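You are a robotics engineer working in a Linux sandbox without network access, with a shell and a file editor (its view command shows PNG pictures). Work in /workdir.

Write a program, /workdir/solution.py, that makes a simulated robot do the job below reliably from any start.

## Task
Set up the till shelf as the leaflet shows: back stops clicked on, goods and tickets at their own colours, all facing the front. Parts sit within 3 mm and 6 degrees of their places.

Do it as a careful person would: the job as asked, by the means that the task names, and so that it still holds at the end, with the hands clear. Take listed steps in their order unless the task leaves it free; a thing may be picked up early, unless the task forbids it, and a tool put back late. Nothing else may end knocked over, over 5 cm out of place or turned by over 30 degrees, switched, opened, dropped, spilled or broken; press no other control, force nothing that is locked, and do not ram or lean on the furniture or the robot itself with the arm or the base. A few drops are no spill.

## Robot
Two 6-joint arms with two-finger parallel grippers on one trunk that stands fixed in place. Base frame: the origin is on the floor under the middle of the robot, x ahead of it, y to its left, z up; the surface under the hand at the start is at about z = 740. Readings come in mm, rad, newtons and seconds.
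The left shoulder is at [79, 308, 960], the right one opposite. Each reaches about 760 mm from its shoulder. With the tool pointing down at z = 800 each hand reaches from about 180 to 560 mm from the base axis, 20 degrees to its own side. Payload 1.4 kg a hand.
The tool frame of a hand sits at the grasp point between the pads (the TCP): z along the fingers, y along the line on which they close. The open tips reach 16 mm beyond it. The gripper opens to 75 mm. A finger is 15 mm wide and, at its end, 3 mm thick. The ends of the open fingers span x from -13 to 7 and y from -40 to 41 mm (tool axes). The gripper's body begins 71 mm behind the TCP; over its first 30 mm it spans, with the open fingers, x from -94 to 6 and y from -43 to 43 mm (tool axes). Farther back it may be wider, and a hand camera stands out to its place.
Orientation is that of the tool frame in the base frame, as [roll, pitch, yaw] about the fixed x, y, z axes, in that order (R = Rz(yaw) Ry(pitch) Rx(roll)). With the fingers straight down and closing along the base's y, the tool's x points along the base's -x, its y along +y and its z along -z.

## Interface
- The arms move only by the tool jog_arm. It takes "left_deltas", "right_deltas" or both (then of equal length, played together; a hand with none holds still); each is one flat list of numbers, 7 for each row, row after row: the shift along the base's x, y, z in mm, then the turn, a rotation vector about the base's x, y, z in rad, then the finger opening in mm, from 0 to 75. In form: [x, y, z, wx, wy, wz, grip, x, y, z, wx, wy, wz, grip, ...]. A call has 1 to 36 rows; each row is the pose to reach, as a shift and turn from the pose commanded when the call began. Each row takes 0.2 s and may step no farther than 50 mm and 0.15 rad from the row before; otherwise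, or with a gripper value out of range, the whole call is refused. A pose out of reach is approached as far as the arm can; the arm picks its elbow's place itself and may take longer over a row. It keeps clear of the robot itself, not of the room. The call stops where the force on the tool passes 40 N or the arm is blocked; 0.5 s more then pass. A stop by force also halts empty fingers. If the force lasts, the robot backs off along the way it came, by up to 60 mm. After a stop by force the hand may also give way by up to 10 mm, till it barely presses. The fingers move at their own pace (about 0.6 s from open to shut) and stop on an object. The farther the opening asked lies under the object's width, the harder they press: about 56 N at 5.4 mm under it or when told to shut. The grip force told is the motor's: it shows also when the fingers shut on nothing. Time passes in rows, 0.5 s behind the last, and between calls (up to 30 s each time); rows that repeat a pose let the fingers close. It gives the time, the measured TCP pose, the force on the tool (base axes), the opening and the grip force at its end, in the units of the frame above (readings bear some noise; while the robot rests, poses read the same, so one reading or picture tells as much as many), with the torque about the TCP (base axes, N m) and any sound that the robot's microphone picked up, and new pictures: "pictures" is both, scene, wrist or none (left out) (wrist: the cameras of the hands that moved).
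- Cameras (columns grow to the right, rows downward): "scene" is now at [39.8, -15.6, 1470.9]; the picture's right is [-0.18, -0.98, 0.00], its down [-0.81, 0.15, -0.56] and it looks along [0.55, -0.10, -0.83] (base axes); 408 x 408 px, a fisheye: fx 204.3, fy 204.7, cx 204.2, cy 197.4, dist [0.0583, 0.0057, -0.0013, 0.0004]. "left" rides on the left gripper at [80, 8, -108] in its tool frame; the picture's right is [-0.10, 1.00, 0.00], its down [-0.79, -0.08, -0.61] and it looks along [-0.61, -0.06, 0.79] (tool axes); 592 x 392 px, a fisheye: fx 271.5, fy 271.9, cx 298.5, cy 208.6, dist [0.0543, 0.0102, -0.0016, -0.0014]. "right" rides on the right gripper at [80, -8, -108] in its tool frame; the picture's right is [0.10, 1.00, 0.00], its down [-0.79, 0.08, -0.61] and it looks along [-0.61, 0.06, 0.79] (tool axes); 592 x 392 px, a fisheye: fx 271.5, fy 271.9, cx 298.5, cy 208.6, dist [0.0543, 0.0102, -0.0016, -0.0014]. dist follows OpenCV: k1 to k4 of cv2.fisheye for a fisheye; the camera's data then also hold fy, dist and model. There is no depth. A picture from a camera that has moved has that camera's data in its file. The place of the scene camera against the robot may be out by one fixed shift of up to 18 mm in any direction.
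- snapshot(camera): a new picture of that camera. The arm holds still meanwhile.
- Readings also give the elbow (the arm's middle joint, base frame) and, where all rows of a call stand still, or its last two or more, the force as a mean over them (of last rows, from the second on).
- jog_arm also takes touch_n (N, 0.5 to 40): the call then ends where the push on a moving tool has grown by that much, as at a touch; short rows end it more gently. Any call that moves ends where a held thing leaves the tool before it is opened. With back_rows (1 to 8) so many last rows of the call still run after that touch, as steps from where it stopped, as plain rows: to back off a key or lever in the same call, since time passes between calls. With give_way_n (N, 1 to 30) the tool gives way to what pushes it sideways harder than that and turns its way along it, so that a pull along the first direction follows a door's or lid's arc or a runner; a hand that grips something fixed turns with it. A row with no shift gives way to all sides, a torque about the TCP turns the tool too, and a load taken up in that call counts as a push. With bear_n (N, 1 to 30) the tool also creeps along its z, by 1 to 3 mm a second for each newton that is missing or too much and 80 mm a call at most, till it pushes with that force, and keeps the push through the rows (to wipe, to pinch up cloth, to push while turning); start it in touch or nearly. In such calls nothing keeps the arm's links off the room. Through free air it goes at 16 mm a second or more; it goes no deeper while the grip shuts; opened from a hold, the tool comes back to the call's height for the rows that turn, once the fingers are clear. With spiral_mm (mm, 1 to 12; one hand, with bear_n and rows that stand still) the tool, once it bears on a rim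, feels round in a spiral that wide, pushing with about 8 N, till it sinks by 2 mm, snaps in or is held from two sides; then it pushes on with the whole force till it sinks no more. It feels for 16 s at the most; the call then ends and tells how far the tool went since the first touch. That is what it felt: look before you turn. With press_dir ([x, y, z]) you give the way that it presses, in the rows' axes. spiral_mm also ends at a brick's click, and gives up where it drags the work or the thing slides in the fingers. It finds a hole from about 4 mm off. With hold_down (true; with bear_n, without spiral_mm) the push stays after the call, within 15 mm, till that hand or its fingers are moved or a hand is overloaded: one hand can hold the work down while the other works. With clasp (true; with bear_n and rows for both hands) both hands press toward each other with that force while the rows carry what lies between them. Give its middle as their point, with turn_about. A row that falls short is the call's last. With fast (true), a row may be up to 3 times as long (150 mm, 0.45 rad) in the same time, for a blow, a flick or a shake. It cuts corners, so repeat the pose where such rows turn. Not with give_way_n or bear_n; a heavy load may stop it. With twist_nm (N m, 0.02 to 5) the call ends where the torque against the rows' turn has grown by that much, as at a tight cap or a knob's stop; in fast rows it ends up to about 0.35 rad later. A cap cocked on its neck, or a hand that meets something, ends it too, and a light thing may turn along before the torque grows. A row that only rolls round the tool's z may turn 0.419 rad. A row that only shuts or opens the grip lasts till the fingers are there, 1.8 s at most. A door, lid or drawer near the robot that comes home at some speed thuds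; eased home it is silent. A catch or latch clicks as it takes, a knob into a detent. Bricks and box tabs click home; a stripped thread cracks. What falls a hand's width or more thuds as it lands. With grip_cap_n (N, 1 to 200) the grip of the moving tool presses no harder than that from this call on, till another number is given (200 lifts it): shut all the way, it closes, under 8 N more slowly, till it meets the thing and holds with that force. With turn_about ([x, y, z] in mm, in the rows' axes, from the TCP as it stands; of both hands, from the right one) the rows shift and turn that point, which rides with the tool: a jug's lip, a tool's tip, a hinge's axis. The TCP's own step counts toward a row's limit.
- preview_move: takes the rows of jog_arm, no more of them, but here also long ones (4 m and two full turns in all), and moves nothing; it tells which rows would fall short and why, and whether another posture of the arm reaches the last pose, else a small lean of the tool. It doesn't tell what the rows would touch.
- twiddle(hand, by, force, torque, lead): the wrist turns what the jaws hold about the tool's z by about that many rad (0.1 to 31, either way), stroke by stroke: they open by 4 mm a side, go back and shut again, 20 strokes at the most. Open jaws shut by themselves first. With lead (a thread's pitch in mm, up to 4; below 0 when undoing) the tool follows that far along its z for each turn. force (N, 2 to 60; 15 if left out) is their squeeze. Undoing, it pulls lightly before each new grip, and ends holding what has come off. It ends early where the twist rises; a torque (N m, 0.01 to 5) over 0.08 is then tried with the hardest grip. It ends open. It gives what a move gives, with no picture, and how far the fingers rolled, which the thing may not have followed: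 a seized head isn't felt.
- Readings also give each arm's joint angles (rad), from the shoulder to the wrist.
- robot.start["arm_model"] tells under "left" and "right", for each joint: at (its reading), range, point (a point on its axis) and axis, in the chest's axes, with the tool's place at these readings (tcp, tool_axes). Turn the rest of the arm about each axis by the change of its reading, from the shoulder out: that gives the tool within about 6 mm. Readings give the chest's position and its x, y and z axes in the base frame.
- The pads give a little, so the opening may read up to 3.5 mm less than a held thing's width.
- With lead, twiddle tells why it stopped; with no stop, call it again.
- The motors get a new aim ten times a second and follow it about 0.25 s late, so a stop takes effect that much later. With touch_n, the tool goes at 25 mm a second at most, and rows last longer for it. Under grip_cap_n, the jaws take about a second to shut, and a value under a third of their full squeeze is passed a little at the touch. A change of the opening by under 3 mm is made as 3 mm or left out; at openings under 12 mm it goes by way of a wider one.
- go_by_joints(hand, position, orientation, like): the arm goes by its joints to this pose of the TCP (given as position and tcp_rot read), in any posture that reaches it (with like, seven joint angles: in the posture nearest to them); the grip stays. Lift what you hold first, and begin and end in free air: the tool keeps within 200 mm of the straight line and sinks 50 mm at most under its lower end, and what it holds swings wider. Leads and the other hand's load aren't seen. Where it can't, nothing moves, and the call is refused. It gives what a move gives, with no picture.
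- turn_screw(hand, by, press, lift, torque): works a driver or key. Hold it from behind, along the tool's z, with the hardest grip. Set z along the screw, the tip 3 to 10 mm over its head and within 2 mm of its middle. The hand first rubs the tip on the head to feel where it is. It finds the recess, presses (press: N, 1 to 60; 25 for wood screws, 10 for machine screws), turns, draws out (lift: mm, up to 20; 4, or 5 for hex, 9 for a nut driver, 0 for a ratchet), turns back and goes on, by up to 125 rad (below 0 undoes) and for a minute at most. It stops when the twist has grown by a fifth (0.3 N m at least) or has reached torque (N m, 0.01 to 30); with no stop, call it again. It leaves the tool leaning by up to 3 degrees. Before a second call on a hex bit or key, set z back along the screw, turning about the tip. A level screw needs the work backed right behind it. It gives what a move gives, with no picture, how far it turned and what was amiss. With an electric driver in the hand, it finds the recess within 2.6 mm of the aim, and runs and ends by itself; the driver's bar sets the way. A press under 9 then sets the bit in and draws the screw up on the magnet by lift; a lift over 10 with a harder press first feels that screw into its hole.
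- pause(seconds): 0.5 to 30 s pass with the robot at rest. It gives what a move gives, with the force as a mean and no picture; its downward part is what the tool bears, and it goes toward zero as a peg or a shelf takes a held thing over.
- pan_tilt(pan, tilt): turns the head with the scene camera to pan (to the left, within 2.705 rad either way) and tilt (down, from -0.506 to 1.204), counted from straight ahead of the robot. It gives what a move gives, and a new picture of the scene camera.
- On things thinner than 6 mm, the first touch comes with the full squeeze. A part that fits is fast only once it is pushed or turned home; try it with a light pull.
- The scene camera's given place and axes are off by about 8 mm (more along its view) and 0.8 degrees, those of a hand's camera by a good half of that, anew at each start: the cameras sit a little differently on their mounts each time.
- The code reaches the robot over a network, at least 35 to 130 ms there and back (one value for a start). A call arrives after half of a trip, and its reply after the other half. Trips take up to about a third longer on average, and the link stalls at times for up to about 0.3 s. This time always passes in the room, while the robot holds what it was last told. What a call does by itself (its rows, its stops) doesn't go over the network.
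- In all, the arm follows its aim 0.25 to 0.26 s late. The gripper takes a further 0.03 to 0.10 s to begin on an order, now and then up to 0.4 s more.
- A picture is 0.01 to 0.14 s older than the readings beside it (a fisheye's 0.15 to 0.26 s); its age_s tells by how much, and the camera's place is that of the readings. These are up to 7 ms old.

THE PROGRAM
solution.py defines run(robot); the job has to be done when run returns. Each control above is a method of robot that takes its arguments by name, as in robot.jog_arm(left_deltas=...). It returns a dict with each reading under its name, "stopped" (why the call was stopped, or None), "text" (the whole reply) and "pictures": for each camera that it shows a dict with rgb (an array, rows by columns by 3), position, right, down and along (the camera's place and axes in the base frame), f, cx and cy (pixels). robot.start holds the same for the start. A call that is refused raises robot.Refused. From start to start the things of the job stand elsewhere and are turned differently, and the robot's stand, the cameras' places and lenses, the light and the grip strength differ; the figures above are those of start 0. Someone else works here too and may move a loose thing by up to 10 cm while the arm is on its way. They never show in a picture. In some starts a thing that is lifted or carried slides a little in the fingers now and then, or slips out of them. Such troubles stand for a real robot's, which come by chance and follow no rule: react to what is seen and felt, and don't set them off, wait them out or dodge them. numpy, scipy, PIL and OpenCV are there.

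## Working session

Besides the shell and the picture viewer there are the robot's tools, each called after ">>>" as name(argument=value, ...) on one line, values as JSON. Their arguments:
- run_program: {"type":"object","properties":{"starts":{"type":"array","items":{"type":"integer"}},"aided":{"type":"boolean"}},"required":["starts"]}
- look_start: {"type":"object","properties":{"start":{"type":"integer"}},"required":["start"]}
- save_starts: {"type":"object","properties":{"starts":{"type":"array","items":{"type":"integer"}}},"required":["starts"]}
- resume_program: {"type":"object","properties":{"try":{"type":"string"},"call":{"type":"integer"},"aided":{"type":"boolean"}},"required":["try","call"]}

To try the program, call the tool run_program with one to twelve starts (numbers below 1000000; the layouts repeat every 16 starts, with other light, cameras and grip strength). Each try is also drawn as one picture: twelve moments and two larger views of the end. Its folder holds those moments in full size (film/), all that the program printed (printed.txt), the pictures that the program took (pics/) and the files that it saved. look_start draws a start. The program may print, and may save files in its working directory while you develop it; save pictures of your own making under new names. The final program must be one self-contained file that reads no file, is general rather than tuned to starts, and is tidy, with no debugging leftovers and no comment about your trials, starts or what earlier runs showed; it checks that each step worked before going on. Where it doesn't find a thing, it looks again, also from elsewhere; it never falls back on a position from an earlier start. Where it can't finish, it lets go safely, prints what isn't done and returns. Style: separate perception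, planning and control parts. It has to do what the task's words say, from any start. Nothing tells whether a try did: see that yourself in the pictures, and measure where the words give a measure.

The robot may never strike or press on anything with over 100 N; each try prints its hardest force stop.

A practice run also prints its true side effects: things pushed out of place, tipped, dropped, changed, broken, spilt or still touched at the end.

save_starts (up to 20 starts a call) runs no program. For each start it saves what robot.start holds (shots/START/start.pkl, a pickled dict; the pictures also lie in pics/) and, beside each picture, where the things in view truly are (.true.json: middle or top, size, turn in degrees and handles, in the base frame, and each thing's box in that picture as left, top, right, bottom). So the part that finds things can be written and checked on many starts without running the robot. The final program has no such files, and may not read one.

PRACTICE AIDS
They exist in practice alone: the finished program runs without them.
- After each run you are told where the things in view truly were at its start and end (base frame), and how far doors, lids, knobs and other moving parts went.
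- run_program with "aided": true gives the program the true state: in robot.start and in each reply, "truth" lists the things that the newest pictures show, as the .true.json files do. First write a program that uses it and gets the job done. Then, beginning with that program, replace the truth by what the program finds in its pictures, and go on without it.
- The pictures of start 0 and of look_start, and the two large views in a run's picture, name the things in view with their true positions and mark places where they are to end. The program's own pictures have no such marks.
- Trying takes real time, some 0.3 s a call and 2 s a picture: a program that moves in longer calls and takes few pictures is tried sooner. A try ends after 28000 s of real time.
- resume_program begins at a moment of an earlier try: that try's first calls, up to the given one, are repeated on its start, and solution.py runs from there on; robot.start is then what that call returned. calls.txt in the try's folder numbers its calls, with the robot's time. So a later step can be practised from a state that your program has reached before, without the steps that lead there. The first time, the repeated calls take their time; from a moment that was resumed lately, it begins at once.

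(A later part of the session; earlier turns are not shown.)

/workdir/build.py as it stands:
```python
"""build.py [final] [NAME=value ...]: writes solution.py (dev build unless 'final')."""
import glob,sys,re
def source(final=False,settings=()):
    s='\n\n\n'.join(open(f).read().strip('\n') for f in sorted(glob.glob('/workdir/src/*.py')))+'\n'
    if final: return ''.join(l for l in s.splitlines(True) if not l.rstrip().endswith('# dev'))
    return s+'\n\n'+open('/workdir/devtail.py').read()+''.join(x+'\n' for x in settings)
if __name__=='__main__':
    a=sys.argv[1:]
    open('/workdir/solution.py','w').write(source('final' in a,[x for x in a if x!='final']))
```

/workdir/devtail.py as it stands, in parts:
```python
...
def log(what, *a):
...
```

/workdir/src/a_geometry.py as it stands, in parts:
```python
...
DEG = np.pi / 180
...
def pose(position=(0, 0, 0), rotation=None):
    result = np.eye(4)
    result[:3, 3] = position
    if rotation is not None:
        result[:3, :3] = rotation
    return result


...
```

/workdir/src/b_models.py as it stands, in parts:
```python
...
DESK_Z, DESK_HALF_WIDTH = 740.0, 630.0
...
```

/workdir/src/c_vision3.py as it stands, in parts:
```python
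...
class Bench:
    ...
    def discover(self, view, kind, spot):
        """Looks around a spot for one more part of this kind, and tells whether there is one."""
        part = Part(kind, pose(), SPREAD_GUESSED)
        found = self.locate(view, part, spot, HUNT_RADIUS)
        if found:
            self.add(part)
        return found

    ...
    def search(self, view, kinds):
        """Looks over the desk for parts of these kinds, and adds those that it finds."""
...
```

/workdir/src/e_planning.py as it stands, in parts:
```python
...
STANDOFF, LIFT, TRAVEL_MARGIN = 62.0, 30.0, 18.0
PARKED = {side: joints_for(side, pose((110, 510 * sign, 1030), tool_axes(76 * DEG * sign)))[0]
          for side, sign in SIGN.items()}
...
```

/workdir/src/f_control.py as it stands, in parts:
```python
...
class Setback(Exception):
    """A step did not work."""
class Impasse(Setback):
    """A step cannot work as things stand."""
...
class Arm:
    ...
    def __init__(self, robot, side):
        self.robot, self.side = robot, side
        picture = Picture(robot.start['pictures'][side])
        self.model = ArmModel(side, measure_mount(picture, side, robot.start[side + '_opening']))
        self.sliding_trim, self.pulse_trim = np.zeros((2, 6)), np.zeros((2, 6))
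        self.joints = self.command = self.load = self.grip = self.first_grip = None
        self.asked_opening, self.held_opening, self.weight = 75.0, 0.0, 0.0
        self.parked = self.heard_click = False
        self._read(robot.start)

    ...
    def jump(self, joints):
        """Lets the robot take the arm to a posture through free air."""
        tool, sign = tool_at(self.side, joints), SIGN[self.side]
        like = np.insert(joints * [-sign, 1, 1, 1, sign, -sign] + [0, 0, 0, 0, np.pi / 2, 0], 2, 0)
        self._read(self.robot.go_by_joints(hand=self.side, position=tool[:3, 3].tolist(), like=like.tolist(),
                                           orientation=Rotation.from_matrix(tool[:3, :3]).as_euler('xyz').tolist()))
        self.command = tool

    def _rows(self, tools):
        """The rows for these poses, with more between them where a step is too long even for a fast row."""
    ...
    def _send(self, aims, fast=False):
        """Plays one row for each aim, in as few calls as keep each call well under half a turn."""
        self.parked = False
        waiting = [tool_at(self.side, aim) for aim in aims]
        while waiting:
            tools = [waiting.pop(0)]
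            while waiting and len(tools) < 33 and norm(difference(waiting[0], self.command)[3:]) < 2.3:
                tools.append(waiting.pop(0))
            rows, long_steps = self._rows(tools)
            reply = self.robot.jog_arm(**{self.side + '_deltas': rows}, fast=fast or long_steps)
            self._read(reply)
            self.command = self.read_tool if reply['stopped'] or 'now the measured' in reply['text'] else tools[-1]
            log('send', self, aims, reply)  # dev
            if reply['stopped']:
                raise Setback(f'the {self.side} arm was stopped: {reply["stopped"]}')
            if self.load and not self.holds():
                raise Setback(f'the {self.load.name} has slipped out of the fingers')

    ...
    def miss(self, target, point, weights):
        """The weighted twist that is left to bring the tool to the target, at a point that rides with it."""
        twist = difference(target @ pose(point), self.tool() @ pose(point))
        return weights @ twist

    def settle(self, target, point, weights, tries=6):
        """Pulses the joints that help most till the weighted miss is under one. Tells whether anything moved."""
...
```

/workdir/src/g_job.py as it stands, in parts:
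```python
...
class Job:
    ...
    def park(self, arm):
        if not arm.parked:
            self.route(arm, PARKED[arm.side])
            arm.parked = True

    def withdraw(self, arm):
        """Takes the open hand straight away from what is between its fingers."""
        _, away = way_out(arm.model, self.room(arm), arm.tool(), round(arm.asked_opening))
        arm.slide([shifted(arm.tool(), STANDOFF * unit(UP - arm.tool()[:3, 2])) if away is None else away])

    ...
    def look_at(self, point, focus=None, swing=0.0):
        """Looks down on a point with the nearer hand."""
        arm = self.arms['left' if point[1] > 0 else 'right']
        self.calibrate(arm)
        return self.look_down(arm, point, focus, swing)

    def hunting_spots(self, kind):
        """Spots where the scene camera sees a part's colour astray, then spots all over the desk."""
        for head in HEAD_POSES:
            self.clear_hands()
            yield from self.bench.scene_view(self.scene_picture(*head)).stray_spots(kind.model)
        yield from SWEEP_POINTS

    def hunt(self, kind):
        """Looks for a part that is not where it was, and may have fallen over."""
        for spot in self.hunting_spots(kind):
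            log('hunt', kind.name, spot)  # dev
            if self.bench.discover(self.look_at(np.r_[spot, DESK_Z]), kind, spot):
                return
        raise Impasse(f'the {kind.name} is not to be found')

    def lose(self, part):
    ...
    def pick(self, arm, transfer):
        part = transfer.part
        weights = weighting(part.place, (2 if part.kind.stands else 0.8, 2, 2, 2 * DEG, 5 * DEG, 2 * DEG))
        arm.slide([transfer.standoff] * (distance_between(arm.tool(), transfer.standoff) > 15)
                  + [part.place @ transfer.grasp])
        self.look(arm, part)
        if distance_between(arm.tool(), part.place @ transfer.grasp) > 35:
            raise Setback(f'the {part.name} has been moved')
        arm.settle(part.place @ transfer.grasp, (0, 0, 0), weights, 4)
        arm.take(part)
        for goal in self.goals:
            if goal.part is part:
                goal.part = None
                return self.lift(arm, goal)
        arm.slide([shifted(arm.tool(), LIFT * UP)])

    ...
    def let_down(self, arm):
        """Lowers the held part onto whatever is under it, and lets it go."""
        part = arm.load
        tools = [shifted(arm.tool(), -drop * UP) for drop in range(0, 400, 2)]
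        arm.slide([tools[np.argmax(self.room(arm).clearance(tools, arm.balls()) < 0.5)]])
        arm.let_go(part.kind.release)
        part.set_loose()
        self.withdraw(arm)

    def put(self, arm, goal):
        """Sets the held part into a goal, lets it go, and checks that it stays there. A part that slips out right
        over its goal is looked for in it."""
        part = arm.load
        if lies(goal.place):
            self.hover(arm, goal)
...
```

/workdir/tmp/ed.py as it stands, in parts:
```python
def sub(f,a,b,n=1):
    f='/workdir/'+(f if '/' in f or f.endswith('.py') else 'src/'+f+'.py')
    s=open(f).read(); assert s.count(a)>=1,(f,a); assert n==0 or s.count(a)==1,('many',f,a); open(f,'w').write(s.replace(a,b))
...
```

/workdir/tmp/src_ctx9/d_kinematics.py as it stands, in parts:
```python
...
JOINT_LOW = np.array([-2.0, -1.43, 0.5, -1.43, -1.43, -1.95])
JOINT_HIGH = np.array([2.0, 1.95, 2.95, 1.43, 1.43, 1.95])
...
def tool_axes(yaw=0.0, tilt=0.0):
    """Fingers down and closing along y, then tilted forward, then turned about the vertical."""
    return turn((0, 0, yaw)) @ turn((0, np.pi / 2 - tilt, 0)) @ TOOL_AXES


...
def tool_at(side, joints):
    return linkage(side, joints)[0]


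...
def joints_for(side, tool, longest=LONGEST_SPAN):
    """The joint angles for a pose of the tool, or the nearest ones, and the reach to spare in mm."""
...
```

```bash
cd /workdir && cat src/c_vision2.py src/c_vision3.py
```

```text
DESK_AREA = np.array([[240.0, -620.0], [800.0, 800.0]])
FARTHEST_X, SEEK_RADIUS, HUNT_RADIUS = 750.0, 160.0, 300.0
SUPPORT_NEEDED, POINTS_NEEDED, MERIT_NEEDED = 0.4, 22, 1.45


def level_shifts(radius):
    steps = np.linspace(-radius, radius, 11)
    return grid(steps, steps, [0])


class Thing:
    """A model at a place. A fit may take it from its anchor, or else from its last place, by its spread
    about its pivot. A thing that is fixed has no spread."""

    def __init__(self, name, model, place, spread=None):
        self.name, self.model, self.place, self.spread = name, model, place, spread
        self.anchor, self.pivot = None, pose()


class View:
    """Fits a camera and things to one picture. Riders are things that move with the camera."""

    def __init__(self, picture, camera, doubt, things, riders=(), fitted=None):
        self.picture, self.camera, self.riders = picture, camera, list(riders)
        self.things, self.fitted = list(things) + self.riders, fitted
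        self.expected, self.doubt, self.doubt_left = camera, doubt, doubt
        self.support, self.count = {}, {}

    def scene(self):
        return [(thing.model, thing.place) for thing in self.things]

    def outline(self, thing, spacing=3.5):
        return Outline(self.picture, self.camera, self.scene(), self.things.index(thing), spacing)

    def colour_fit(self, thing):
        """How well the colours of the thing's faces fit the picture, from 0 to 1."""
        corners = self.picture.project(apply(inverse(self.camera) @ thing.place, thing.model.points))
        pixels = grid(*np.linspace(corners.min(0), corners.max(0), 22).T)
        pixels = pixels[self.picture.shows(pixels)]
        _, owner, _, colour = cast(self.scene(), self.camera, self.picture.rays(pixels))
        own = owner == self.things.index(thing)
        return self.picture.chance_at(pixels[own], colour[own]).sum() / (own.sum() + 3)

    def coloured_outline(self, thing, spacing):
        outline = self.outline(thing, spacing)
        outline.keep(outline.before != outline.behind)
        return outline

    def traced(self):
        return [thing for thing in self.fitted or self.things if len(thing.model.edges)]

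    def shows(self, thing):
        return self.count.get(thing, 0) >= POINTS_NEEDED and self.support[thing] >= SUPPORT_NEEDED

    def merit(self, thing):
        return self.support.get(thing, 0) + self.colour_fit(thing)

    def lacks(self, thing):
        return self.count.get(thing, 0) >= POINTS_NEEDED and self.support[thing] < SUPPORT_NEEDED

    def move_camera(self, camera):
        for rider in self.riders:
            rider.place = camera @ inverse(self.camera) @ rider.place
            if rider.anchor is not None:
                rider.anchor = camera @ inverse(self.camera) @ rider.anchor
        self.camera = camera

    def steer(self, reach):
        """Turns the camera by the shift of the picture, up to reach pixels, that fits best."""
        steps = np.arange(-reach, reach + 1, 3.0)
        shifts, scores, seen = grid(steps, steps), 0, [np.empty((0, 2))]
        for thing in self.traced():
            if thing not in self.riders:
                outline = self.coloured_outline(thing, 7)
                pixels, normals = outline.seen(self.picture, inverse(self.camera) @ thing.place)
                scores = scores + outline.agreement(self.picture, pixels + shifts[:, None], normals, 3.5).sum(1)
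                seen.append(pixels)
        pixels = np.vstack(seen)
        if len(pixels) > 10:
            shift = shifts[np.argmax(scores * (1 - 0.15 * np.sum(shifts ** 2, 1) / reach ** 2))]
            correction = Rotation.align_vectors(self.picture.rays(pixels), self.picture.rays(pixels + shift))[0]
            self.move_camera(self.camera @ pose(rotation=correction.as_matrix()))

    def rank_places(self, thing, places, shifts):
        """Each of these places with its best shift, as (outline's score, place), the best fit first."""
        to_camera, results = inverse(self.camera), []
        pixel = norm(apply(places[0], thing.model.centre) - self.camera[:3, 3]) / self.picture.focal[0]
        gaps = {max(1.5, gap / pixel) for gap in (1.2, 3.5)}
        for thing.place in places:
            outline = self.coloured_outline(thing, 2 if pixel > 2 else 4)
            _, normals = outline.seen(self.picture, to_camera @ thing.place)
            pixels = self.picture.project(apply(to_camera, apply(thing.place, outline.points) + shifts[:, None]))
            scores = sum(outline.agreement(self.picture, pixels, normals, gap).sum(1) for gap in gaps)
            score = scores.max() / len(gaps) / (len(normals) + 12)
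            thing.place = shifted(thing.place, shifts[scores.argmax()])
            results.append((score + self.colour_fit(thing), score, thing.place))
        return [result[1:] for result in sorted(results, key=lambda result: -result[0])]

    def try_places(self, thing, places, shifts):
        """Puts the thing at the best of these places, and gives its outline's score."""
        score, thing.place = self.rank_places(thing, places, shifts)[0]
        return score

    def try_standing(self, thing, spot, radius, yaws):
        return self.try_places(thing, standing(spot, yaws), level_shifts(radius))

    def fallen_places(self, part, spot, rise):
        """The best few ways for a part to lie over a spot, so far above the desk: flat, or with an end propped up."""
        sight = self.camera[:3, 3] - np.r_[spot, DESK_Z + 30]
        raised = np.r_[spot, 0] + rise * sight / sight[2]
        flat = self.rank_places(part, [shifted(place, raised) for place in part.kind.fallen], level_shifts(35))
        places = [shifted(lying(part.model, turn(slope * np.cross(place[:3, 2], UP)) @ place[:3, :3],
                                apply(place, part.model.centre)[:2]), rise * UP)
                  for _, place in flat[:10] for slope in np.array([0, 13, 26, 40, -15, -30]) * DEG]
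        return [place for _, place in self.rank_places(part, places, level_shifts(22))[:4]]

    def place_roughly(self, thing, radius, yaws):
        """Moves a standing thing to the best fit near its place, if there is a fair one."""
        place = thing.place
        if self.try_standing(thing, place[:2, 3], radius, yaws) < 0.3:
            thing.place = place

    def likely_spots(self, thing, count=4):
        """Free spots on the desk where the picture has the thing's colour."""
        spots = grid(*(np.arange(low, high, 8.0) for low, high in DESK_AREA.T))
        for other in self.things:
            if other is not thing and other not in self.riders:
                inside = apply(inverse(other.place), np.c_[spots, np.full(len(spots), DESK_Z + 10)])
                near = np.flatnonzero(np.linalg.norm(inside - other.model.centre, axis=1) < other.model.radius + 20)
                spots = np.delete(spots, near[other.model.distance(inside[near]) < 14], 0)
        half = thing.model.high[0] - thing.model.low[0]
        core = grid([-0.2 * half[0], 0.2 * half[0]], [-0.22 * half[1], 0.22 * half[1]],
                    np.linspace(0.1, 0.92, 5) * half[2])
        pixels = self.picture.project(apply(inverse(self.camera), np.c_[spots, np.full(len(spots), DESK_Z)][:, None]
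                                            + core))
        inside = self.picture.shows(pixels, 0)
        own, white = ((self.picture.chance_at(pixels, colour) * inside).mean(1)
                      for colour in (thing.model.colours[0], PALE))
        scores = own + 0.7 * np.minimum(white, own) * (PALE in thing.model.colours)
        found = []
        while len(found) < count and scores.max() > 0.25:
            found.append(spots[scores.argmax()])
            scores[np.linalg.norm(spots - found[-1], axis=1) < 35] = 0
        return found

    def stray_spots(self, model, count=3):
        """Spots on the desk under patches of a model's colour that none of the things accounts for."""
        spots = grid(*(np.arange(low, high, 6.0) for low, high in DESK_AREA.T), [DESK_Z + 30])
        pixels = self.picture.project(apply(inverse(self.camera), spots))
        chosen = np.flatnonzero(self.picture.shows(pixels) & (self.picture.chance_at(pixels, model.colours[0]) > 0.6))
        for shift in grid([-2, 2], [-2, 2]):
            colours = cast(self.scene(), self.camera, self.picture.rays(pixels[chosen] + shift))[3]
            chosen = chosen[~np.isin(colours, (model.colours[0], SLATE))]
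        spots, found = spots[chosen[:2000], :2], []
        while len(found) < count and len(spots):
            near = np.linalg.norm(spots[:, None] - spots, axis=2) < 65
            patch = near[near.sum(1).argmax()]
            if patch.sum() < 12:
                break
            found.append(spots[patch].mean(0))
            spots = spots[~patch]
        return [spot for spot in found if spot[0] < FARTHEST_X]

    def find_standing(self, part, yaws):
        """Searches the desk for a part, and gives the score."""
        best, best_place = 0.0, part.place
        for spot in self.likely_spots(part, 6):
            score = self.try_standing(part, spot, 20, yaws)
            if score > best and not any(part.overlaps(thing) for thing in self.things if thing is not part):
                best, best_place = score, part.place
        part.place = best_place
        return best

    def refine(self, reaches):
        """Fits the camera and all places at once. What the picture does not bear out stays where it was."""
        frame = lambda thing: self.camera if thing in self.riders else np.eye(4)
        before = {thing: inverse(frame(thing)) @ thing.place for thing in self.traced()}
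        for index, reach in enumerate(reaches):
            if index in (0, len(reaches) // 2):
                outlines = {thing: self.outline(thing) for thing in before}
                outlines = {thing: outline for thing, outline in outlines.items() if len(outline.points) > 3}
            matches = {thing: outline.match(self.picture, inverse(self.camera) @ thing.place, reach)
                       for thing, outline in outlines.items()}
            for _ in range(2):
                priors = {thing: frame(thing) @ before[thing] if thing.anchor is None else thing.anchor
                          for thing in outlines}
                misses = self._step(outlines, matches, priors, max(0.5, reach / 3))
        self.support, self.count = {}, {}
        for thing, outline in outlines.items():
            coloured = (outline.before != outline.behind) & outline.clean
            self.count[thing] = int(coloured.sum())
            self.support[thing] = float(np.sum((np.abs(misses[thing]) < 1) * np.minimum(2 * matches[thing][2], 1)
                                               * coloured) / max(coloured.sum(), 1))
            if not self.shows(thing):
                thing.place = frame(thing) @ before[thing]

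    def _step(self, outlines, matches, priors, softness):
        free = [thing for thing in outlines if thing.spread is not None]
        columns = {thing: np.arange(6) + 6 * (i + 1) for i, thing in enumerate(free)}
        normal, pull, misses = np.zeros((6 * len(free) + 6,) * 2), np.zeros(6 * len(free) + 6), {}
        normal[:6, :6] = np.linalg.inv(self.doubt)
        pull[:6] = normal[:6, :6] @ difference(self.expected, self.camera)
        for thing in free:
            axes = np.kron(np.eye(2), (thing.place @ thing.pivot)[:3, :3] if thing in self.riders else np.eye(3))
            firmness = axes / thing.spread ** 2 @ axes.T
            normal[np.ix_(columns[thing], columns[thing])] = firmness
            pull[columns[thing]] = firmness @ difference(priors[thing] @ thing.pivot, thing.place @ thing.pivot)
        for thing, outline in outlines.items():
            normals, found, trust = matches[thing]
            points = apply(thing.place, outline.points)
            pixels, rates = pixel_rates(self.picture, apply(inverse(self.camera), points), normals)
            rates = rates @ self.camera[:3, :3].T
            misses[thing] = np.sum((found - pixels) * normals, 1)
            weights = trust / (1 + (misses[thing] / softness) ** 2) / (1 + outline.crowd / 15) / softness
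            slopes = -np.c_[rates, np.cross(points - self.camera[:3, 3], rates)] * (thing not in self.riders)
            used = np.arange(6)
            if thing in columns:
                slopes = np.c_[slopes, rates, np.cross(points - (thing.place @ thing.pivot)[:3, 3], rates)]
                used = np.r_[used, columns[thing]]
            normal[np.ix_(used, used)] += slopes.T @ (slopes * weights[:, None])
            pull[used] += slopes.T @ (weights * misses[thing])
        covariance = np.linalg.inv(normal)
        change = covariance @ pull
        for thing in free:
            thing.place = nudged(thing.place @ thing.pivot, change[columns[thing]]) @ inverse(thing.pivot)
        self.move_camera(nudged(self.camera, change[:6]))
        self.doubt_left = covariance[:6, :6]
        return misses


def find_shelf(picture):
    """The rough place of the shelf, by its three stripes, and how well they fit."""
    points = np.vstack([grid(np.linspace(-62, 62, 5), [y - 16, y + 16], [FLOOR_Z]) for y in LANE_Y.values()])
    colours = np.repeat(list(LANE_Y), 10)
    spots = grid(*(np.arange(low, high, 8.0) for low, high in DESK_AREA.T), [DESK_Z])
    best, best_place = 0.0, None
    for yaw in np.arange(-40, 41, 10) * DEG:
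        seen = apply(inverse(picture.reported), spots[:, None] + points @ turn((0, 0, yaw)).T)
        scores = picture.chance_at(picture.project(seen), colours).mean(1)
        if scores.max() > best:
            best, best_place = scores.max(), upright(*spots[scores > scores.max() - 0.04].mean(0), yaw)
    return best_place, best


def nominal_mount(side):
    """The hand camera's pose in the tool's frame, and its doubt."""
    sign = 1 if side == 'left' else -1
    u, _, v = np.linalg.svd(np.c_[[-0.10 * sign, 1, 0], [-0.79, -0.08 * sign, -0.61], [-0.61, -0.06 * sign, 0.79]])
    doubt = np.eye(6) * (0.45 * DEG) ** 2
    doubt[:3, :3] = u @ v @ np.diag([3.0, 3.0, 7.0]) ** 2 @ (u @ v).T
    return pose((80, 8 * sign, -108), u @ v), doubt


def measure_mount(picture, side, opening):
    """The hand camera's true pose in the tool's frame, from the outlines of the fingers."""
    fingers = Thing('fingers', Model([Solid(shape, DARK) for shape in finger_shapes(opening)]), pose())
    body = Thing('hand', Model([Solid(block((-94, 12), (-75, 75), (-110, -50)), MASKED, traced=False)]), pose())
    view = View(picture, *nominal_mount(side), [fingers, body])
    view.refine((22, 16, 12, 8))
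    view.refine((6, 4, 3, 2, 1.5, 1.5))
    return view.camera
class Part(Thing):
    """A thing to be put on the shelf. Its hold is the point where it is held, with y from finger to finger."""

    def __init__(self, kind, place, spread):
        super().__init__(kind.name, kind.model, place)
        self.kind, self.home, self.hold = kind, place, pose(kind.hold)
        self.expect(spread)

    def expect(self, spread, anchor=None):
        """Sets how the part may move from now on. It turns about its hold, about its middle if it has fallen,
        or else about its foot, half way down a slot."""
        self.spread, self.anchor = spread, anchor
        if spread is SPREAD_HELD or spread is SPREAD_SLIPPED:
            self.pivot = self.hold
        else:
            self.pivot = pose(self.model.centre if spread is SPREAD_FALLEN else 5 * UP)

    def set_loose(self):
        self.expect(SPREAD_FALLEN if lies(self.place) else SPREAD_STANDING)

    def loose(self):
        return any(self.spread is spread for spread in (SPREAD_GUESSED, SPREAD_STANDING, SPREAD_FALLEN))

    def astray(self):
        """Whether it lies, or stands turned away."""
        return lies(self.place) or abs(yaw_of(self.place)) > 55 * DEG

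    def middle(self):
        return apply(self.place, self.model.centre)

    def overlaps(self, other):
        core = self.model.centre + 0.7 * (self.kind.skin[:, :3] - self.model.centre)
        return other.model.distance(apply(inverse(other.place) @ self.place, core)).min() < 0

    def steady_among(self, others):
        """Whether its middle lies over the points where it touches the desk or the other things."""
        points = apply(self.place, self.kind.skin[:, :3])
        gaps = [other.model.distance(apply(inverse(other.place), points)) for other in others]
        touching = points[np.min([points[:, 2] - DESK_Z, *gaps], 0) < 8]
        spans = (touching - self.middle())[:, :2] @ [np.cos(ALL_YAWS), np.sin(ALL_YAWS)]
        return spans.max(0, initial=-np.inf).min() > -8


@functools.lru_cache(maxsize=None)
def hand_mask(opening):
    shapes = finger_shapes(opening, 1.2) + [block((-94, 12), (-75, 75), (-110, -50))]
    return Model([Solid(shape, MASKED, traced=False) for shape in shapes])


class Bench:
    """What is known of the shelf and the parts. All places count from the shelf as it was first seen."""

    def __init__(self, picture, place):
        self.shelf = Thing('shelf', SHELF, place, np.array([30, 30, 0.05, 1e-4, 1e-4, 0.2]))
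        view = View(picture, picture.reported, np.diag([1, 1, 8, 0.6 * DEG, 0.6 * DEG, 0.3 * DEG]) ** 2, [self.shelf])
        view.refine((4, 3, 2, 2, 1.5, 1.5))
        self.shelf.spread, place = None, self.shelf.place
        self.scene_error = inverse(picture.reported) @ view.camera
        self.parts = [Part(DIVIDER_KIND, place @ pose((0, y, RACK_Z)), SPREAD_RACKED) for y in DIVIDER_RACK_Y]
        slots = [place @ pose((x, TICKET_RACK_Y, RACK_Z)) for x in TICKET_RACK_X]
        face = grid([-1.5], np.linspace(-20, 20, 9), [32, 36, 40])
        seen = [picture.project(apply(inverse(view.camera) @ slot, face)) for slot in slots]
        colours = max(itertools.permutations(TICKET_KINDS),
                      key=lambda order: sum(picture.chance_at(*pair).sum() for pair in zip(seen, order)))
        self.parts += [Part(TICKET_KINDS[colour], slot, SPREAD_RACKED) for colour, slot in zip(colours, slots)]
        self.things = [self.shelf, Thing('racks', RACKS, place)] + self.parts
        for part in self.parts:
            part.expect(SPREAD_RACKED, part.place)

    def add(self, part):
        self.parts.append(part)
        self.things.append(part)

    def forget(self, part):
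        """Gives up what was known of a part's place. One that needs a rack is to be looked for there."""
        if part.kind.stands:
            self.parts.remove(part)
            self.things.remove(part)
        else:
            part.place = part.home
            part.expect(SPREAD_ADRIFT, part.home)

    def discover(self, view, kind, spot):
        """Looks around a spot for one more part of this kind, and tells whether there is one."""
        part = Part(kind, pose(), SPREAD_GUESSED)
        found = self.locate(view, part, spot, HUNT_RADIUS)
        if found:
            self.add(part)
        return found

    def missing(self, goals):
        kinds = [goal.kind for goal in goals]
        for part in self.parts:
            kinds.remove(part.kind)
        return kinds

    def scene_view(self, picture):
        doubt = np.diag([1, 1, 1, 0.3 * DEG, 0.3 * DEG, 0.3 * DEG]) ** 2
        view = View(picture, picture.reported @ self.scene_error, doubt, [self.shelf])
        view.refine((3, 2, 1.5, 1.5))
        view.things = list(self.things)
        return view

    def search(self, view, kinds):
        """Looks over the desk for parts of these kinds, and adds those that it finds."""
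        found = []
        for kind in sorted(kinds, key=lambda kind: -kind.model.high[:, 2].max()):
            part = Part(kind, pose(), SPREAD_GUESSED)
            view.things.append(part)
            if view.find_standing(part, np.array([-30, 0, 30]) * DEG) > 0.2:
                found.append(part)
            else:
                view.things.remove(part)
        for part in found:
            score = view.try_standing(part, part.place[:2, 3], 8, np.arange(-45, 46, 15) * DEG)
            if score > 0.27 and not any(part.overlaps(thing) for thing in self.things):
                self.add(part)

    def rises(self, spot):
        """How far above the desk a part may lie that has fallen near a spot."""
        x, y, _ = apply(inverse(self.shelf.place), np.r_[spot, DESK_Z])
        return (0, FLOOR_Z, 50, FLOOR_Z + DIVIDER_HEIGHT) if abs(x) < 150 and -150 < y < 330 else (0,)

    def locate(self, view, part, near, radius):
        """Puts a part at its best fit among all ways to stand or lie near a spot, and tells whether it has one.
        It is more likely to stand, and less likely to lean on something unknown."""
        others = [thing for thing in self.things if thing not in view.riders and thing is not part]
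        rest = View(view.picture, view.camera, view.doubt_left, others, view.riders)
        trial = View(view.picture, view.camera, view.doubt_left, others + [part], view.riders, [part])
        wanted = lambda spot: norm(spot - near[:2]) < radius
        guesses = [(place, SPREAD_GUESSED) for spot in filter(wanted, rest.likely_spots(part))
                   for _, place in trial.rank_places(part, standing(spot, ALL_YAWS), level_shifts(20))[:3]]
        guesses += [(place, SPREAD_FALLEN) for spot in filter(wanted, rest.stray_spots(part.model))
                    for rise in self.rises(spot) for place in trial.fallen_places(part, spot, rise)]
        fits = []
        for part.place, spread in guesses:
            part.expect(spread)
            trial.refine((10, 10, 8, 8, 6, 6, 6, 4, 4, 3, 2, 1.5))
            if (trial.shows(part) and lies(part.place) == (spread is SPREAD_FALLEN)
                    and not any(part.overlaps(thing) for thing in others)):
                odds = 0.3 if spread is SPREAD_GUESSED else 0 if part.steady_among(others) else -0.25
                fits.append((trial.merit(part) + odds, part.place))
            log('located', part, part.middle(), trial)  # dev
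            trial.move_camera(view.camera)
        fits = [fit for fit in fits if fit[0] > MERIT_NEEDED]
        if fits:
            part.place = max(fits, key=lambda fit: fit[0])[1]
            part.set_loose()
        return bool(fits)

    def seek(self, view, part):
        """Searches around a part's place for a better fit, and tells whether there is one."""
        place, spread, anchor = part.place, part.spread, part.anchor
        merit, loose, middle, lay = view.merit(part), part.loose(), part.middle(), lies(place)
        others = [thing for thing in view.things if thing not in view.riders]
        placed = any(view.shows(thing) for thing in others if thing is not part)
        trial = View(view.picture, view.camera, view.doubt_left if placed else view.doubt, others, view.riders, [part])
        strained, found = False, True
        if part in view.riders:
            hold = place @ part.hold
            strained = np.abs(difference(inverse(anchor @ part.hold) @ hold, pose()) / spread).max() > 2.5
            steps = np.arange(-14, 15, 2.0)
            places = [hold @ pose(rotation=turn((0, angle, 0))) @ inverse(part.hold)
                      for angle in np.arange(-30, 31, 6) * DEG]
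            if not view.shows(part) or not strained:
                trial.try_places(part, places, grid(steps, [0], steps) @ hold[:3, :3].T)
            part.expect(SPREAD_SLIPPED)
        elif not loose:
            trial.try_places(part, [place], grid(np.arange(-6, 7, 2), np.arange(-6, 7, 1), np.arange(-12, 13, 2)))
            part.expect(SPREAD_ADRIFT)
        elif not part.astray() and (trial.try_standing(part, place[:2, 3], 15, np.arange(-60, 61, 12) * DEG) >= 0.4
                                    or view.shows(part)):
            part.expect(SPREAD_GUESSED)
        else:
            found = self.locate(view, part, middle, SEEK_RADIUS)
        trial.refine((6, 4, 3, 2, 1.5))
        gain_needed = -0.03 if strained else 0.2 if loose and lay else 0.1
        gain_needed += 0 if loose else 0.01 * lean_of(inverse(place) @ part.place) / DEG
        better = found and trial.shows(part) and trial.merit(part) > merit + gain_needed
        log('sought', part, place, view, trial, better)  # dev
        if not better:
            trial.move_camera(view.camera)
            part.place = place
            part.expect(spread, anchor)
        elif loose:
            part.set_loose()
        else:
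            part.expect(spread, part.place if part in view.riders else None)
        view.camera = trial.camera
        return better

    def look(self, arm, picture, focus=None):
        """Fits a hand camera's picture, and updates the arm's model, its grip and the places of the parts.
        A divider is seen end-on, where many places fit alike, so it is not sought without need."""
        camera, doubt, _ = arm.model.camera(arm.joints)
        riders = [Thing('hand', hand_mask(round(arm.opening)), arm.tool())]
        if arm.load:
            arm.load.expect(SPREAD_HELD, arm.tool() @ arm.first_grip)
            riders.append(arm.load)
        sights = {thing: apply(inverse(camera) @ thing.place, thing.model.centre) for thing in self.things}
        things = [thing for thing, sight in sights.items() if thing is not arm.load and norm(sight) < 620
                  and sight[2] + thing.model.radius > 0.4 * norm(sight)]
        near = sorted((part for part in self.parts if part in things and norm(sights[part]) < 420),
                      key=lambda part: norm(sights[part]))
        view = View(picture, camera, doubt, things, riders)
        if not arm.model.calibrated:
            view.steer(66)
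            view.refine((12, 10, 8, 6))
        for part in near:
            if part.spread is SPREAD_GUESSED:
                view.place_roughly(part, 14, np.arange(-48, 49, 12) * DEG)
        view.refine((8, 6, 4, 3, 2, 1.5))
        doubtful = [part for part in near if part is focus and part.kind is not DIVIDER_KIND
                    or part.loose() and view.count.get(part, 0) > 60 and view.support[part] < 0.2]
        doubtful += [part for part in riders[1:] if part.kind is not DIVIDER_KIND or view.lacks(part)]
        if [part for part in doubtful if self.seek(view, part)]:
            view.refine((4, 3, 2, 1.5))
        log('look', arm, view, camera, focus)  # dev
        if any(view.shows(thing) for thing in things):
            arm.model.learn(arm.joints, view)
            arm.model.calibrated |= view.shows(self.shelf)
        if arm.load:
            to_tool = arm.model.mount @ inverse(view.camera)
            arm.grip, arm.first_grip = to_tool @ arm.load.place, to_tool @ arm.load.anchor
        for part in near:
            if part.spread is SPREAD_GUESSED and view.shows(part):
                part.expect(SPREAD_STANDING)
        return view
```

```bash
cd /workdir && python - <<'E'
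import glob,re,numpy as np
out=[]
for f in sorted(glob.glob('runs/02[6-9]_*/log.txt')+glob.glob('runs/03*/log.txt')):
    last=None; pulsed=False; name=''
    for l in open(f):
        if ' PLAN ' in l: name=' '.join(l.split()[3:5])
        m=re.search(r'miss \[(.*)\]',l)
        if m: last=np.array(m[1].split(),float); pulsed=False
        if ' pulse ' in l: pulsed=True
        if ' grip 0.0 ->' in l or ' grip 0 ->' in l:
            out.append((np.abs(last).max(),pulsed,f[5:-8],l.split()[0],name,last.tolist(),l.split()[5]))
out.sort(reverse=True)
print(len(out)); print(np.percentile([o[0] for o in out],[50,90,99]))
for o in out[:14]: print(o)
E
python - <<'E'
import sys; sys.path.insert(0,'/workdir')
from dev import *
np.set_printoptions(precision=3,suppress=True,linewidth=200,floatmode='maxprec')
for t in (0,6,8,10): print(t, joints_for('left', pose((110, 510, 1030), tool_axes(76 * DEG,t*DEG))))
E
```

```text
578
[0.7   0.93  2.723]
(np.float64(9.0), True, '032_start90', '237', 'pink bottle', [-9.0, 6.0, -5.3, -0.2, -1.0, 1.6], '24.8')
(np.float64(4.9), True, '030_start0', '300', 'pink bottle', [-4.9, -0.3, -2.4, 0.7, -0.0, 0.7], '26.9')
(np.float64(3.9), True, '030_start0', '225', 'green bottle', [3.9, -0.6, -2.3, 0.1, 0.2, -0.9], '22.6')
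(np.float64(3.4), True, '028_start54', '568', 'pink ticket', [3.4, 0.1, -0.6, -0.1, 0.0, -0.2], '46.7')
(np.float64(3.0), True, '030_start5', '80', 'green bottle', [-1.7, 1.6, -3.0, -0.3, -0.3, -0.8], '22.9')
(np.float64(2.8), True, '029_start72', '515', 'green ticket', [2.8, 0.2, -0.5, 0.1, -0.2, -0.1], '47.0')
(np.float64(2.7), True, '029_start72', '487', 'pink ticket', [2.7, 0.2, -0.5, 0.2, -0.1, 0.2], '47.3')
(np.float64(1.9), True, '031_start6', '139', 'blue box', [0.1, 0.7, -0.5, -1.9, 0.5, 1.2], '0.0')
(np.float64(1.6), True, '032_start82', '488', 'green ticket', [1.6, 0.6, -0.5, -0.0, -0.3, 0.2], '47.2')
(np.float64(1.4), True, '032_start86', '473', 'green ticket', [1.4, -0.6, -0.8, -0.1, -0.1, 0.1], '47.2')
(np.float64(1.4), True, '032_start82', '419', 'blue ticket', [1.4, 0.2, -0.1, 0.0, 0.2, -0.0], '47.2')
(np.float64(1.4), True, '029_start77', '250', 'blue box', [-0.1, -0.1, -1.4, -0.0, 0.3, -0.0], '48.3')
(np.float64(1.4), True, '029_start72', '462', 'pink ticket', [1.4, -0.0, -0.1, -0.0, 0.1, 0.0], '47.3')
(np.float64(1.3), True, '030_start0', '320', 'pink bottle', [-0.3, 1.3, -0.4, 0.1, -0.1, -0.3], '26.9')
0 (array([ 1.335, -0.031,  1.656,  1.516, -0.   ,  0.009]), np.float64(-17.14481792397562))
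6 (array([ 1.336, -0.123,  1.728,  1.432, -0.001,  0.009]), np.float64(-0.36902197487749255))
8 (array([ 1.336, -0.154,  1.753,  1.404, -0.001,  0.01 ]), np.float64(5.281490613640072))
10 (array([ 1.336, -0.186,  1.778,  1.375, -0.002,  0.01 ]), np.float64(10.957738685962415))
```

```bash
cd /workdir && python - <<'E'
import sys; sys.path.insert(0,'tmp')
from ed import *
sub('src/e_planning.py','pose((110, 510 * sign, 1030), tool_axes(76 * DEG * sign)))[0]','pose((113, 520 * sign, 1030), tool_axes(76 * DEG * sign, 8 * DEG)))[0]')
sub('src/f_control.py',"""        self.parked = self.heard_click = False
""","""        self.parked = self.heard_click = self.command_in_doubt = False
""")
sub('src/f_control.py',"""        self.command = tool

""","""        self.command, self.command_in_doubt = tool, False

""")
sub('src/f_control.py',"waiting = [tool_at(self.side, aim) for aim in aims]","waiting = [tool_at(self.side, np.clip(aim, JOINT_LOW - 0.095, JOINT_HIGH + 0.095)) for aim in aims]")
sub('src/f_control.py',"""            self.command = self.read_tool if reply['stopped'] or 'now the measured' in reply['text'] else tools[-1]
            log('send', self, aims, reply)  # dev
            if reply['stopped']:
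                raise Setback(f'the {self.side} arm was stopped: {reply["stopped"]}')
""","""            reset, fell_short = reply['stopped'] or 'now the measured' in reply['text'], 'out of reach' in reply['text']
            self.command = self.read_tool if reset or fell_short else tools[-1]
            self.command_in_doubt = not reset and (fell_short or self.command_in_doubt)
            log('send', self, aims, reply)  # dev
            if reply['stopped']:
                raise Setback(f'the {self.side} arm was stopped: {reply["stopped"]}')
            if fell_short:
                raise Setback(f'the {self.side} arm has fallen short')
""")
sub('src/g_job.py',"""        for spot in self.hunting_spots(kind):
            log('hunt', kind.name, spot)  # dev
            if self.bench.discover(self.look_at(np.r_[spot, DESK_Z]), kind, spot):
                return
        raise Impasse(f'the {kind.name} is not to be found')
""","""        found = any(self.bench.discover(self.look_at(np.r_[spot, DESK_Z]), kind, spot)
                    for spot in self.hunting_spots(kind))
        log('hunt', kind.name, found)  # dev
        if kind in self.lost:
            self.lost.remove(kind)
        if not found:
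            raise Impasse(f'the {kind.name} is not to be found')
""")
sub('src/g_job.py',"""                self.withdraw(arm)
        while self.lost:
            self.hunt(self.lost.pop())
""","""                self.withdraw(arm)
            if arm.command_in_doubt:
                self.park(arm)
                arm.jump(PARKED[arm.side])
        while self.lost:
            self.hunt(self.lost[-1])
""")
sub('src/g_job.py',"""        arm.settle(part.place @ transfer.grasp, (0, 0, 0), weights, 4)
""","""        arm.settle(part.place @ transfer.grasp, (0, 0, 0), weights, 4)
        if np.abs(arm.miss(part.place @ transfer.grasp, (0, 0, 0), weights)).max() > 5:
            raise Setback(f'the fingers do not come round the {part.name}')
""")
E
cat tmp/t21.py; cat src/b_models2.py | sed -n 1,150p
```

```text
"""t21.py run kind call...: locate in logged looks (kind's parts with poor fit are removed first)"""
import sys; sys.path.insert(0,'/workdir')
from dev import *
import dev
V='-v' in sys.argv; A=[a for a in sys.argv if a!='-v']
def _log(what,p,spot,v):
    if V and v.shows(p): print("  locate",p.name,"->",p.middle(),"top",p.place[:3,2].round(2).tolist(),"back",p.place[:3,0].round(2).tolist(),"support %.2f/%d col %.2f"%(v.support.get(p,-1),v.count.get(p,0),v.colour_fit(p)),[t.name for t in v.things if t is not p and t not in v.riders and p.overlaps(t)])
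dev.log=_log
run=A[1]; kind=KINDS[A[2]]; L=looks(run); ims=[]
T={e[1]:e[2] for e in pickle.load(open(run+'/log.pkl','rb')) if e[0]=='truth'}
for n in map(int,A[3:]):
    v=view_of(run,L[n]); v.doubt_left=L[n][9]
    for t in [t for t in v.things if t.name==kind.name and t not in v.riders]:
        if v.colour_fit(t)<0.75 or lies(t.place): v.things.remove(t)
    b=Bench.__new__(Bench); b.things=[t for t in v.things if t not in v.riders]; b.shelf=next((t for t in v.things if t.name=='shelf'),None) or Thing('s',SHELF,pose((2000,0,0)))
    p=Part(kind,pose(),SPREAD_GUESSED); t0=time.time(); print('call',n)
    ok=b.locate(v,p,v.camera[:3,3]+np.r_[150,0,0],400); print(ok,'%.1fs'%(time.time()-t0),p.middle(),'tilt %.0f'%(lean_of(p.place)/DEG),[(np.round(t['centre']).tolist(),round(t['tilt'])) for t in T.get(n) or [] if t['tilt']>10])
    v.things.append(p); ims.append(draw(v,2,things=[p]) if ok else cv2.resize(v.picture.rgb,None,fx=2,fy=2)[::-1,::-1].copy())
util.save([cv2.resize(i,None,fx=.5,fy=.5,interpolation=cv2.INTER_AREA) for i in ims],'tmp/a.png',3)
# ======================================================================================
# The leaflet: what goes where, in which order, and how each part is handled
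# ======================================================================================

SHIFT_ALLOWED, TURN_ALLOWED = 2.6, 4.5 * DEG
# How far the place of a thing may be off: x, y, z, roll, pitch, yaw.
SPREAD_GUESSED = np.array([8, 8, 0.05, 0.01 * DEG, 0.01 * DEG, 20 * DEG])
SPREAD_STANDING = np.array([2.5, 2.5, 0.05, 0.01 * DEG, 0.01 * DEG, 4 * DEG])
SPREAD_RACKED = np.array([1.0, 1.0, 0.2, 1.0 * DEG, 0.8 * DEG, 0.7 * DEG])
SPREAD_SHELVED = np.array([1.3, 1.3, 0.1, 0.1 * DEG, 0.1 * DEG, 2 * DEG])
SPREAD_SLOTTED = np.array([0.8, 0.4, 0.1, 4 * DEG, 0.1 * DEG, 0.3 * DEG])
SPREAD_POCKETED = np.array([0.25, 0.5, 0.1, 0.3 * DEG, 6 * DEG, 0.7 * DEG])
SPREAD_ADRIFT = np.array([1.5, 1.5, 1.5, 1.5 * DEG, 2 * DEG, 2.5 * DEG])
SPREAD_FALLEN = np.array([4, 4, 8, 7 * DEG, 7 * DEG, 7 * DEG])
SPREAD_HELD = np.array([0.9, 0.4, 0.8, 0.6 * DEG, 2.0 * DEG, 0.8 * DEG])
SPREAD_SLIPPED = np.array([3.0, 0.4, 3.0, 0.6 * DEG, 5 * DEG, 1.0 * DEG])


def standing(spot, yaws):
    return [upright(*spot, DESK_Z, yaw) for yaw in yaws]


def lying(model, rotation, spot=(0, 0)):
    """The pose of a model that is turned so, with its middle over a spot and its lowest point on the desk."""
    return pose(np.r_[spot - (rotation @ model.centre)[:2], DESK_Z - (model.points @ rotation[2]).min()], rotation)


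class Kind:
    """A kind of part. The fingers close along its y, with a point of their pads at the point where it is held.
    The openings are those for taking it and for letting it go. In its place it has some play, and may lean.
    Fallen over, it lies on one of so many sides."""

    def __init__(self, name, model, hold, width, openings, squeeze, weight, yaws=(0,), tilts=(10, 86),
                 pad=(0.7, 0, 8), play=SPREAD_SHELVED, lean=3.0, sides=2):
        self.name, self.model, self.skin = name, model, skin(model)
        self.hold, self.pad = np.array(hold, float), np.array(pad, float)
        self.width, (self.opening, self.release), self.squeeze = width, openings, squeeze
        self.weight, self.yaws, self.tilts = weight, np.array(yaws) * DEG, np.arange(*tilts, 5) * DEG
        self.play, self.lean, self.stands, self.capped = play, lean * DEG, play is SPREAD_SHELVED, len(yaws) > 1
        self.fallen = [lying(model, turn(heading * UP) @ turn((0, -np.pi / 2, 0)) @ turn(side * UP))
                       for heading in ALL_YAWS for side in np.arange(sides) * 2 * np.pi / sides]


ALL_YAWS = np.arange(-180, 180, 20) * DEG
CAP_YAWS = (0, -12, 12, -24, 24, -36, 36)
DIVIDER_KIND = Kind('divider', DIVIDER, (-22, 0, 41), 3.0, (26, 18), 200, 0.25, play=SPREAD_SLOTTED, lean=8)
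STOP_KIND = Kind('back stop', BACK_STOP, (-10, 0, 62), 39.8, (62, 44), 200, 0.15, sides=4)
GOODS_KINDS = {
    BLUE: Kind('blue box', GOODS[BLUE], (17.1, 0, 108), 49.8, (72, 62), 22, 0.3, sides=4),
    GREEN: Kind('green bottle', GOODS[GREEN], (0, 0, 115), 23.9, (54, 40), 45, 1.0, CAP_YAWS),
    PINK: Kind('pink bottle', GOODS[PINK], (0, 0, 111), 28.1, (58, 44), 45, 1.0, CAP_YAWS, sides=6),
}
TICKET_KINDS = {colour: Kind(COLOUR_NAMES[colour] + ' ticket', TICKETS[colour], (2.3, 0, 28), 48.0, (57, 66), 35, 0.0,
                             tilts=(38, 54), pad=(-5.4, 0, 16), play=SPREAD_POCKETED, lean=2.4)
                for colour in (BLUE, GREEN, PINK)}


class Gate:
    """A narrow spot on a part's way down: its offset from the place, the leeway in x, y, roll, pitch and yaw,
    and how far the part has to sink to be through. With no depth, the gate is the floor. With slack, its height
    is known only that well."""

    def __init__(self, offset, leeway, depth=None, slack=0.0):
        self.offset, self.depth, self.slack = np.array(offset, float), depth, slack
        self.leeway = np.array(leeway) * [1, 1, DEG, DEG, DEG]

    def left(self, kind, offset):
        """How far a part with this offset has yet to sink till all of its foot is through, or touches the floor."""
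        slant = np.abs(offset[[4, 3]] * kind.model.high[0, :2]).max()
        if self.depth is None:
            return offset[2] - min(slant, 1.0) - 1.0
        return offset[2] + slant - self.offset[2] + self.depth


class Goal:
    """A place for a part, with the offset from which it is lowered through its gates, and the push and the roll
    with which it is seated."""

    def __init__(self, name, kind, place, hover, gates, push=3.0, roll=0.0, clicks=False):
        self.name, self.kind, self.place, self.hover = name, kind, place, np.array(hover, float)
        self.gates, self.push, self.clicks = gates, push, clicks
        self.seat = place @ pose((0, 0, -0.5 if push else 0), turn((roll, 0, 0)))
        self.part, self.done, self.viewpoint = None, False, None

    def at(self, offset):
        return shifted(self.place, turn(yaw_of(self.place) * UP) @ offset)

    def offset_of(self, part):
        """The twist by which a part's foot is off, in the goal's axes."""
        return difference(inverse(self.place) @ part.place, pose())

    def met_by(self, part):
        offset = self.offset_of(part)
        return norm(offset[:3]) < SHIFT_ALLOWED and norm(offset[3:5]) < part.kind.lean and abs(offset[5]) < TURN_ALLOWED

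    def settled(self, part):
        """Where a part that is let go here comes to rest."""
        offset = self.offset_of(part) * part.kind.stands
        return self.place @ upright(offset[0], offset[1], 0, offset[5])


def goods_goal(shelf, colour, row):
    """Two goods share the room between the back stop and the comb evenly."""
    kind, depth = GOODS_KINDS[colour], 2 * GOODS[colour].high[0, 0]
    back = PEG_X[colour] - STOP_SOCKET_X + STOP_FRONT_X
    gap = (back + COMB_X - 2 * depth) / 3
    x = back - gap - depth / 2 - (row == 'front') * (gap + depth)
    outward = {PINK: 1, BLUE: 0, GREEN: -1}[colour]
    leeway = (2.5, 1.5, 1.2, 2, 2.5) if outward else (2.5, 0.9, 1.2, 2, 1.5)
    gates = [Gate((-5, 5 * outward, DIVIDER_HEIGHT), leeway, 2)]
    if outward:
        gates.append(Gate((-4, -0.7 * outward, WALL_TOP_Z - FLOOR_Z), (2.5, 0.8, 1.2, 2, 2.5), 2))
    if row == 'front':
        gates.append(Gate((1.1, 0, COMB_TOP_Z - FLOOR_Z), (0.9, 2, 1.5, 1, 1.5), 2.5))
    gates.append(Gate((0, 0, 0), (3.0 if row == 'front' else 0.9, 1.1, 1.5, 1.6, 2.5)))
    return Goal(f'{row} {kind.name}', kind, shelf @ pose((x, LANE_Y[colour], FLOOR_Z)), (-16, 7 * outward, 76), gates)


def leaflet(shelf):
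    """The leaflet's steps, each as a list of goals. The dividers have play in their slots, and are let go
    leaning outward so that they leave the middle lane open."""
    dividers = [Goal(f'{side} divider', DIVIDER_KIND, shelf @ pose((0, y, FLOOR_Z)), (0, 0, 34),
                     [Gate((0, 0, LIP_TOP_Z - FLOOR_Z), (0.7, 0.8, 1.8, 1.6, 0.5), 1.5)], 4.0, roll * DEG)
                for side, y, roll in (('right', DIVIDER_Y[1], 2.5), ('left', DIVIDER_Y[0], -2.5))]
    stops = [Goal(f'back stop of the {COLOUR_NAMES[colour]} lane', STOP_KIND,
                  shelf @ pose((PEG_X[colour] - STOP_SOCKET_X, LANE_Y[colour], FLOOR_Z)), (0, 0, 68),
                  [Gate((0, 0, PEG_HEIGHT), (0.6, 0.6, 1.2, 1.2, 1.5), 1.3)], clicks=True)
             for colour in (GREEN, BLUE, PINK)]
    rear, front = ([goods_goal(shelf, colour, row) for colour in GOODS_KINDS] for row in ('rear', 'front'))
    tickets = [Goal(kind.name, kind, shelf @ pose((POCKET_X, LANE_Y[colour], POCKET_FLOOR_Z)), (-8, 0, 28),
                    [Gate((-0.5, 0, POCKET_TOP_Z - POCKET_FLOOR_Z), (0.9, 0.8, 1.4, 2, 1.4), 3.5)], 0.0)
               for colour, kind in TICKET_KINDS.items()]
    return [dividers, stops, rear, front, tickets]


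def mouth(goal, dividers):
    """How far to the side of a goal the middle between the dividers' upper edges is."""
    return np.mean([apply(inverse(goal.place) @ divider.place, DIVIDER_HEIGHT * UP)[1] for divider in dividers])


def resting_goal(kind, place):
    """A place on the desk where a part is set down to be taken anew."""
    return Goal('desk', kind, place, (0, 0, 22), [Gate((0, 0, 0), (6, 6, 2, 2, 6), slack=5)], 2.0)


def rack_goal(kind, slot):
    """A slot of a rack, where a part is put back."""
    gate = (Gate((0, 0, 20), (1, 0.8, 1.8, 1.6, 0.7), 4) if kind is DIVIDER_KIND
            else Gate((0, 0, 11), (0.9, 0.8, 1.4, 2, 1.4), 3.5))
    return Goal('rack', kind, slot, (0, 0, 34), [gate], 0.0)
```

```bash
cd /workdir && python build.py && grep -n "LOOK" runs/032_start90/log.txt | awk '$2>=255 && $2<=262' | cut -c1-160; python tmp/t21.py runs/032_start90 "pink bottle" 249 257 -v 2>&1 | tail -20
```

```text
447: 257  376.5 LOOK l tool [ 0.4 -1.1  0.2] [-0.5 -0.2  0.1] grip [-0.6 -0.0 -0.1] [0.1 0.1 0.8] s:0.66/179 d:0.42/31 d:0.40/43 gt:0.99/41 pt:0.87/40 gb:0.77/6
451: 259  378.4 LOOK l tool [-0.1  0.6  0.1] [-0.0 -0.1  0.1] grip [ 0.2  0.1 -0.1] [ 0.0 -0.0  0.1] s:0.64/158 d:0.46/34 d:0.44/47 gt:0.99/42 pt:0.77/42 gb:0.8
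456: 261  380.4 LOOK l tool [ 0.1 -0.3  0.8] [-0.0 -0.1 -0.0] grip [-0.2 -0.1  0.0] [-0.0  0.1 -0.0] s:0.66/161 d:0.50/34 d:0.46/49 gt:0.99/42 pt:0.84/43 gb:0.8
call 249
  locate pink bottle -> [478.9  96.3 800.8] top [-0.0, 0.0, 1.0] back [0.89, -0.47, 0.0] support 0.84/115 col 0.94 []
  locate pink bottle -> [478.8  96.2 800.8] top [-0.0, 0.0, 1.0] back [0.87, -0.48, 0.0] support 0.83/118 col 0.94 []
  locate pink bottle -> [478.8  96.2 800.8] top [-0.0, 0.0, 1.0] back [0.98, -0.21, 0.0] support 0.81/110 col 0.91 []
  locate pink bottle -> [478.9  96.3 800.8] top [-0.0, 0.0, 1.0] back [0.89, -0.47, 0.0] support 0.84/115 col 0.94 []
  locate pink bottle -> [478.8  96.2 800.8] top [-0.0, 0.0, 1.0] back [0.87, -0.48, 0.0] support 0.83/118 col 0.94 []
  locate pink bottle -> [478.8  96.2 800.8] top [-0.0, 0.0, 1.0] back [0.98, -0.21, 0.0] support 0.81/110 col 0.91 []
True 3.0s [478.9  96.3 800.8] tilt 0 []
call 257
  locate pink bottle -> [751.0 256.9 763.6] top [-0.1, -0.99, -0.0] back [0.86, -0.09, -0.5] support 0.57/31 col 0.67 []
  locate pink bottle -> [742.9 247.1 772.5] top [0.92, -0.28, 0.26] back [-0.14, -0.88, -0.46] support 0.50/38 col 0.53 []
  locate pink bottle -> [460.0 364.5 797.0] top [-0.38, 0.91, 0.14] back [0.08, -0.12, 0.99] support 0.68/31 col 0.85 ['divider', 'blue box', 'back stop']
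  locate pink bottle -> [459.4 364.4 796.3] top [-0.37, 0.91, 0.16] back [0.84, 0.26, 0.48] support 0.68/33 col 0.88 ['divider', 'blue box', 'back stop']
  locate pink bottle -> [469.5 391.8 789.4] top [1.0, 0.02, -0.0] back [0.02, -0.87, -0.5] support 0.61/23 col 0.96 ['back stop']
  locate pink bottle -> [458.5 390.4 821.1] top [1.0, -0.0, 0.01] back [0.0, -0.92, -0.39] support 0.51/54 col 0.92 []
  locate pink bottle -> [444.8 392.9 829.4] top [0.97, -0.03, -0.23] back [-0.13, -0.88, -0.45] support 0.65/46 col 0.88 []
  locate pink bottle -> [461.0 392.1 825.0] top [0.99, 0.04, 0.1] back [0.08, -0.92, -0.38] support 0.49/54 col 0.93 []
  locate pink bottle -> [448.7 394.8 836.8] top [1.0, 0.01, -0.09] back [-0.03, -0.88, -0.47] support 0.58/51 col 0.85 []
  locate pink bottle -> [452.0 398.1 850.7] top [0.99, 0.07, 0.12] back [0.12, -0.87, -0.49] support 0.56/59 col 0.81 []
True 13.8s [444.8 392.9 829.4] tilt 103 []
```

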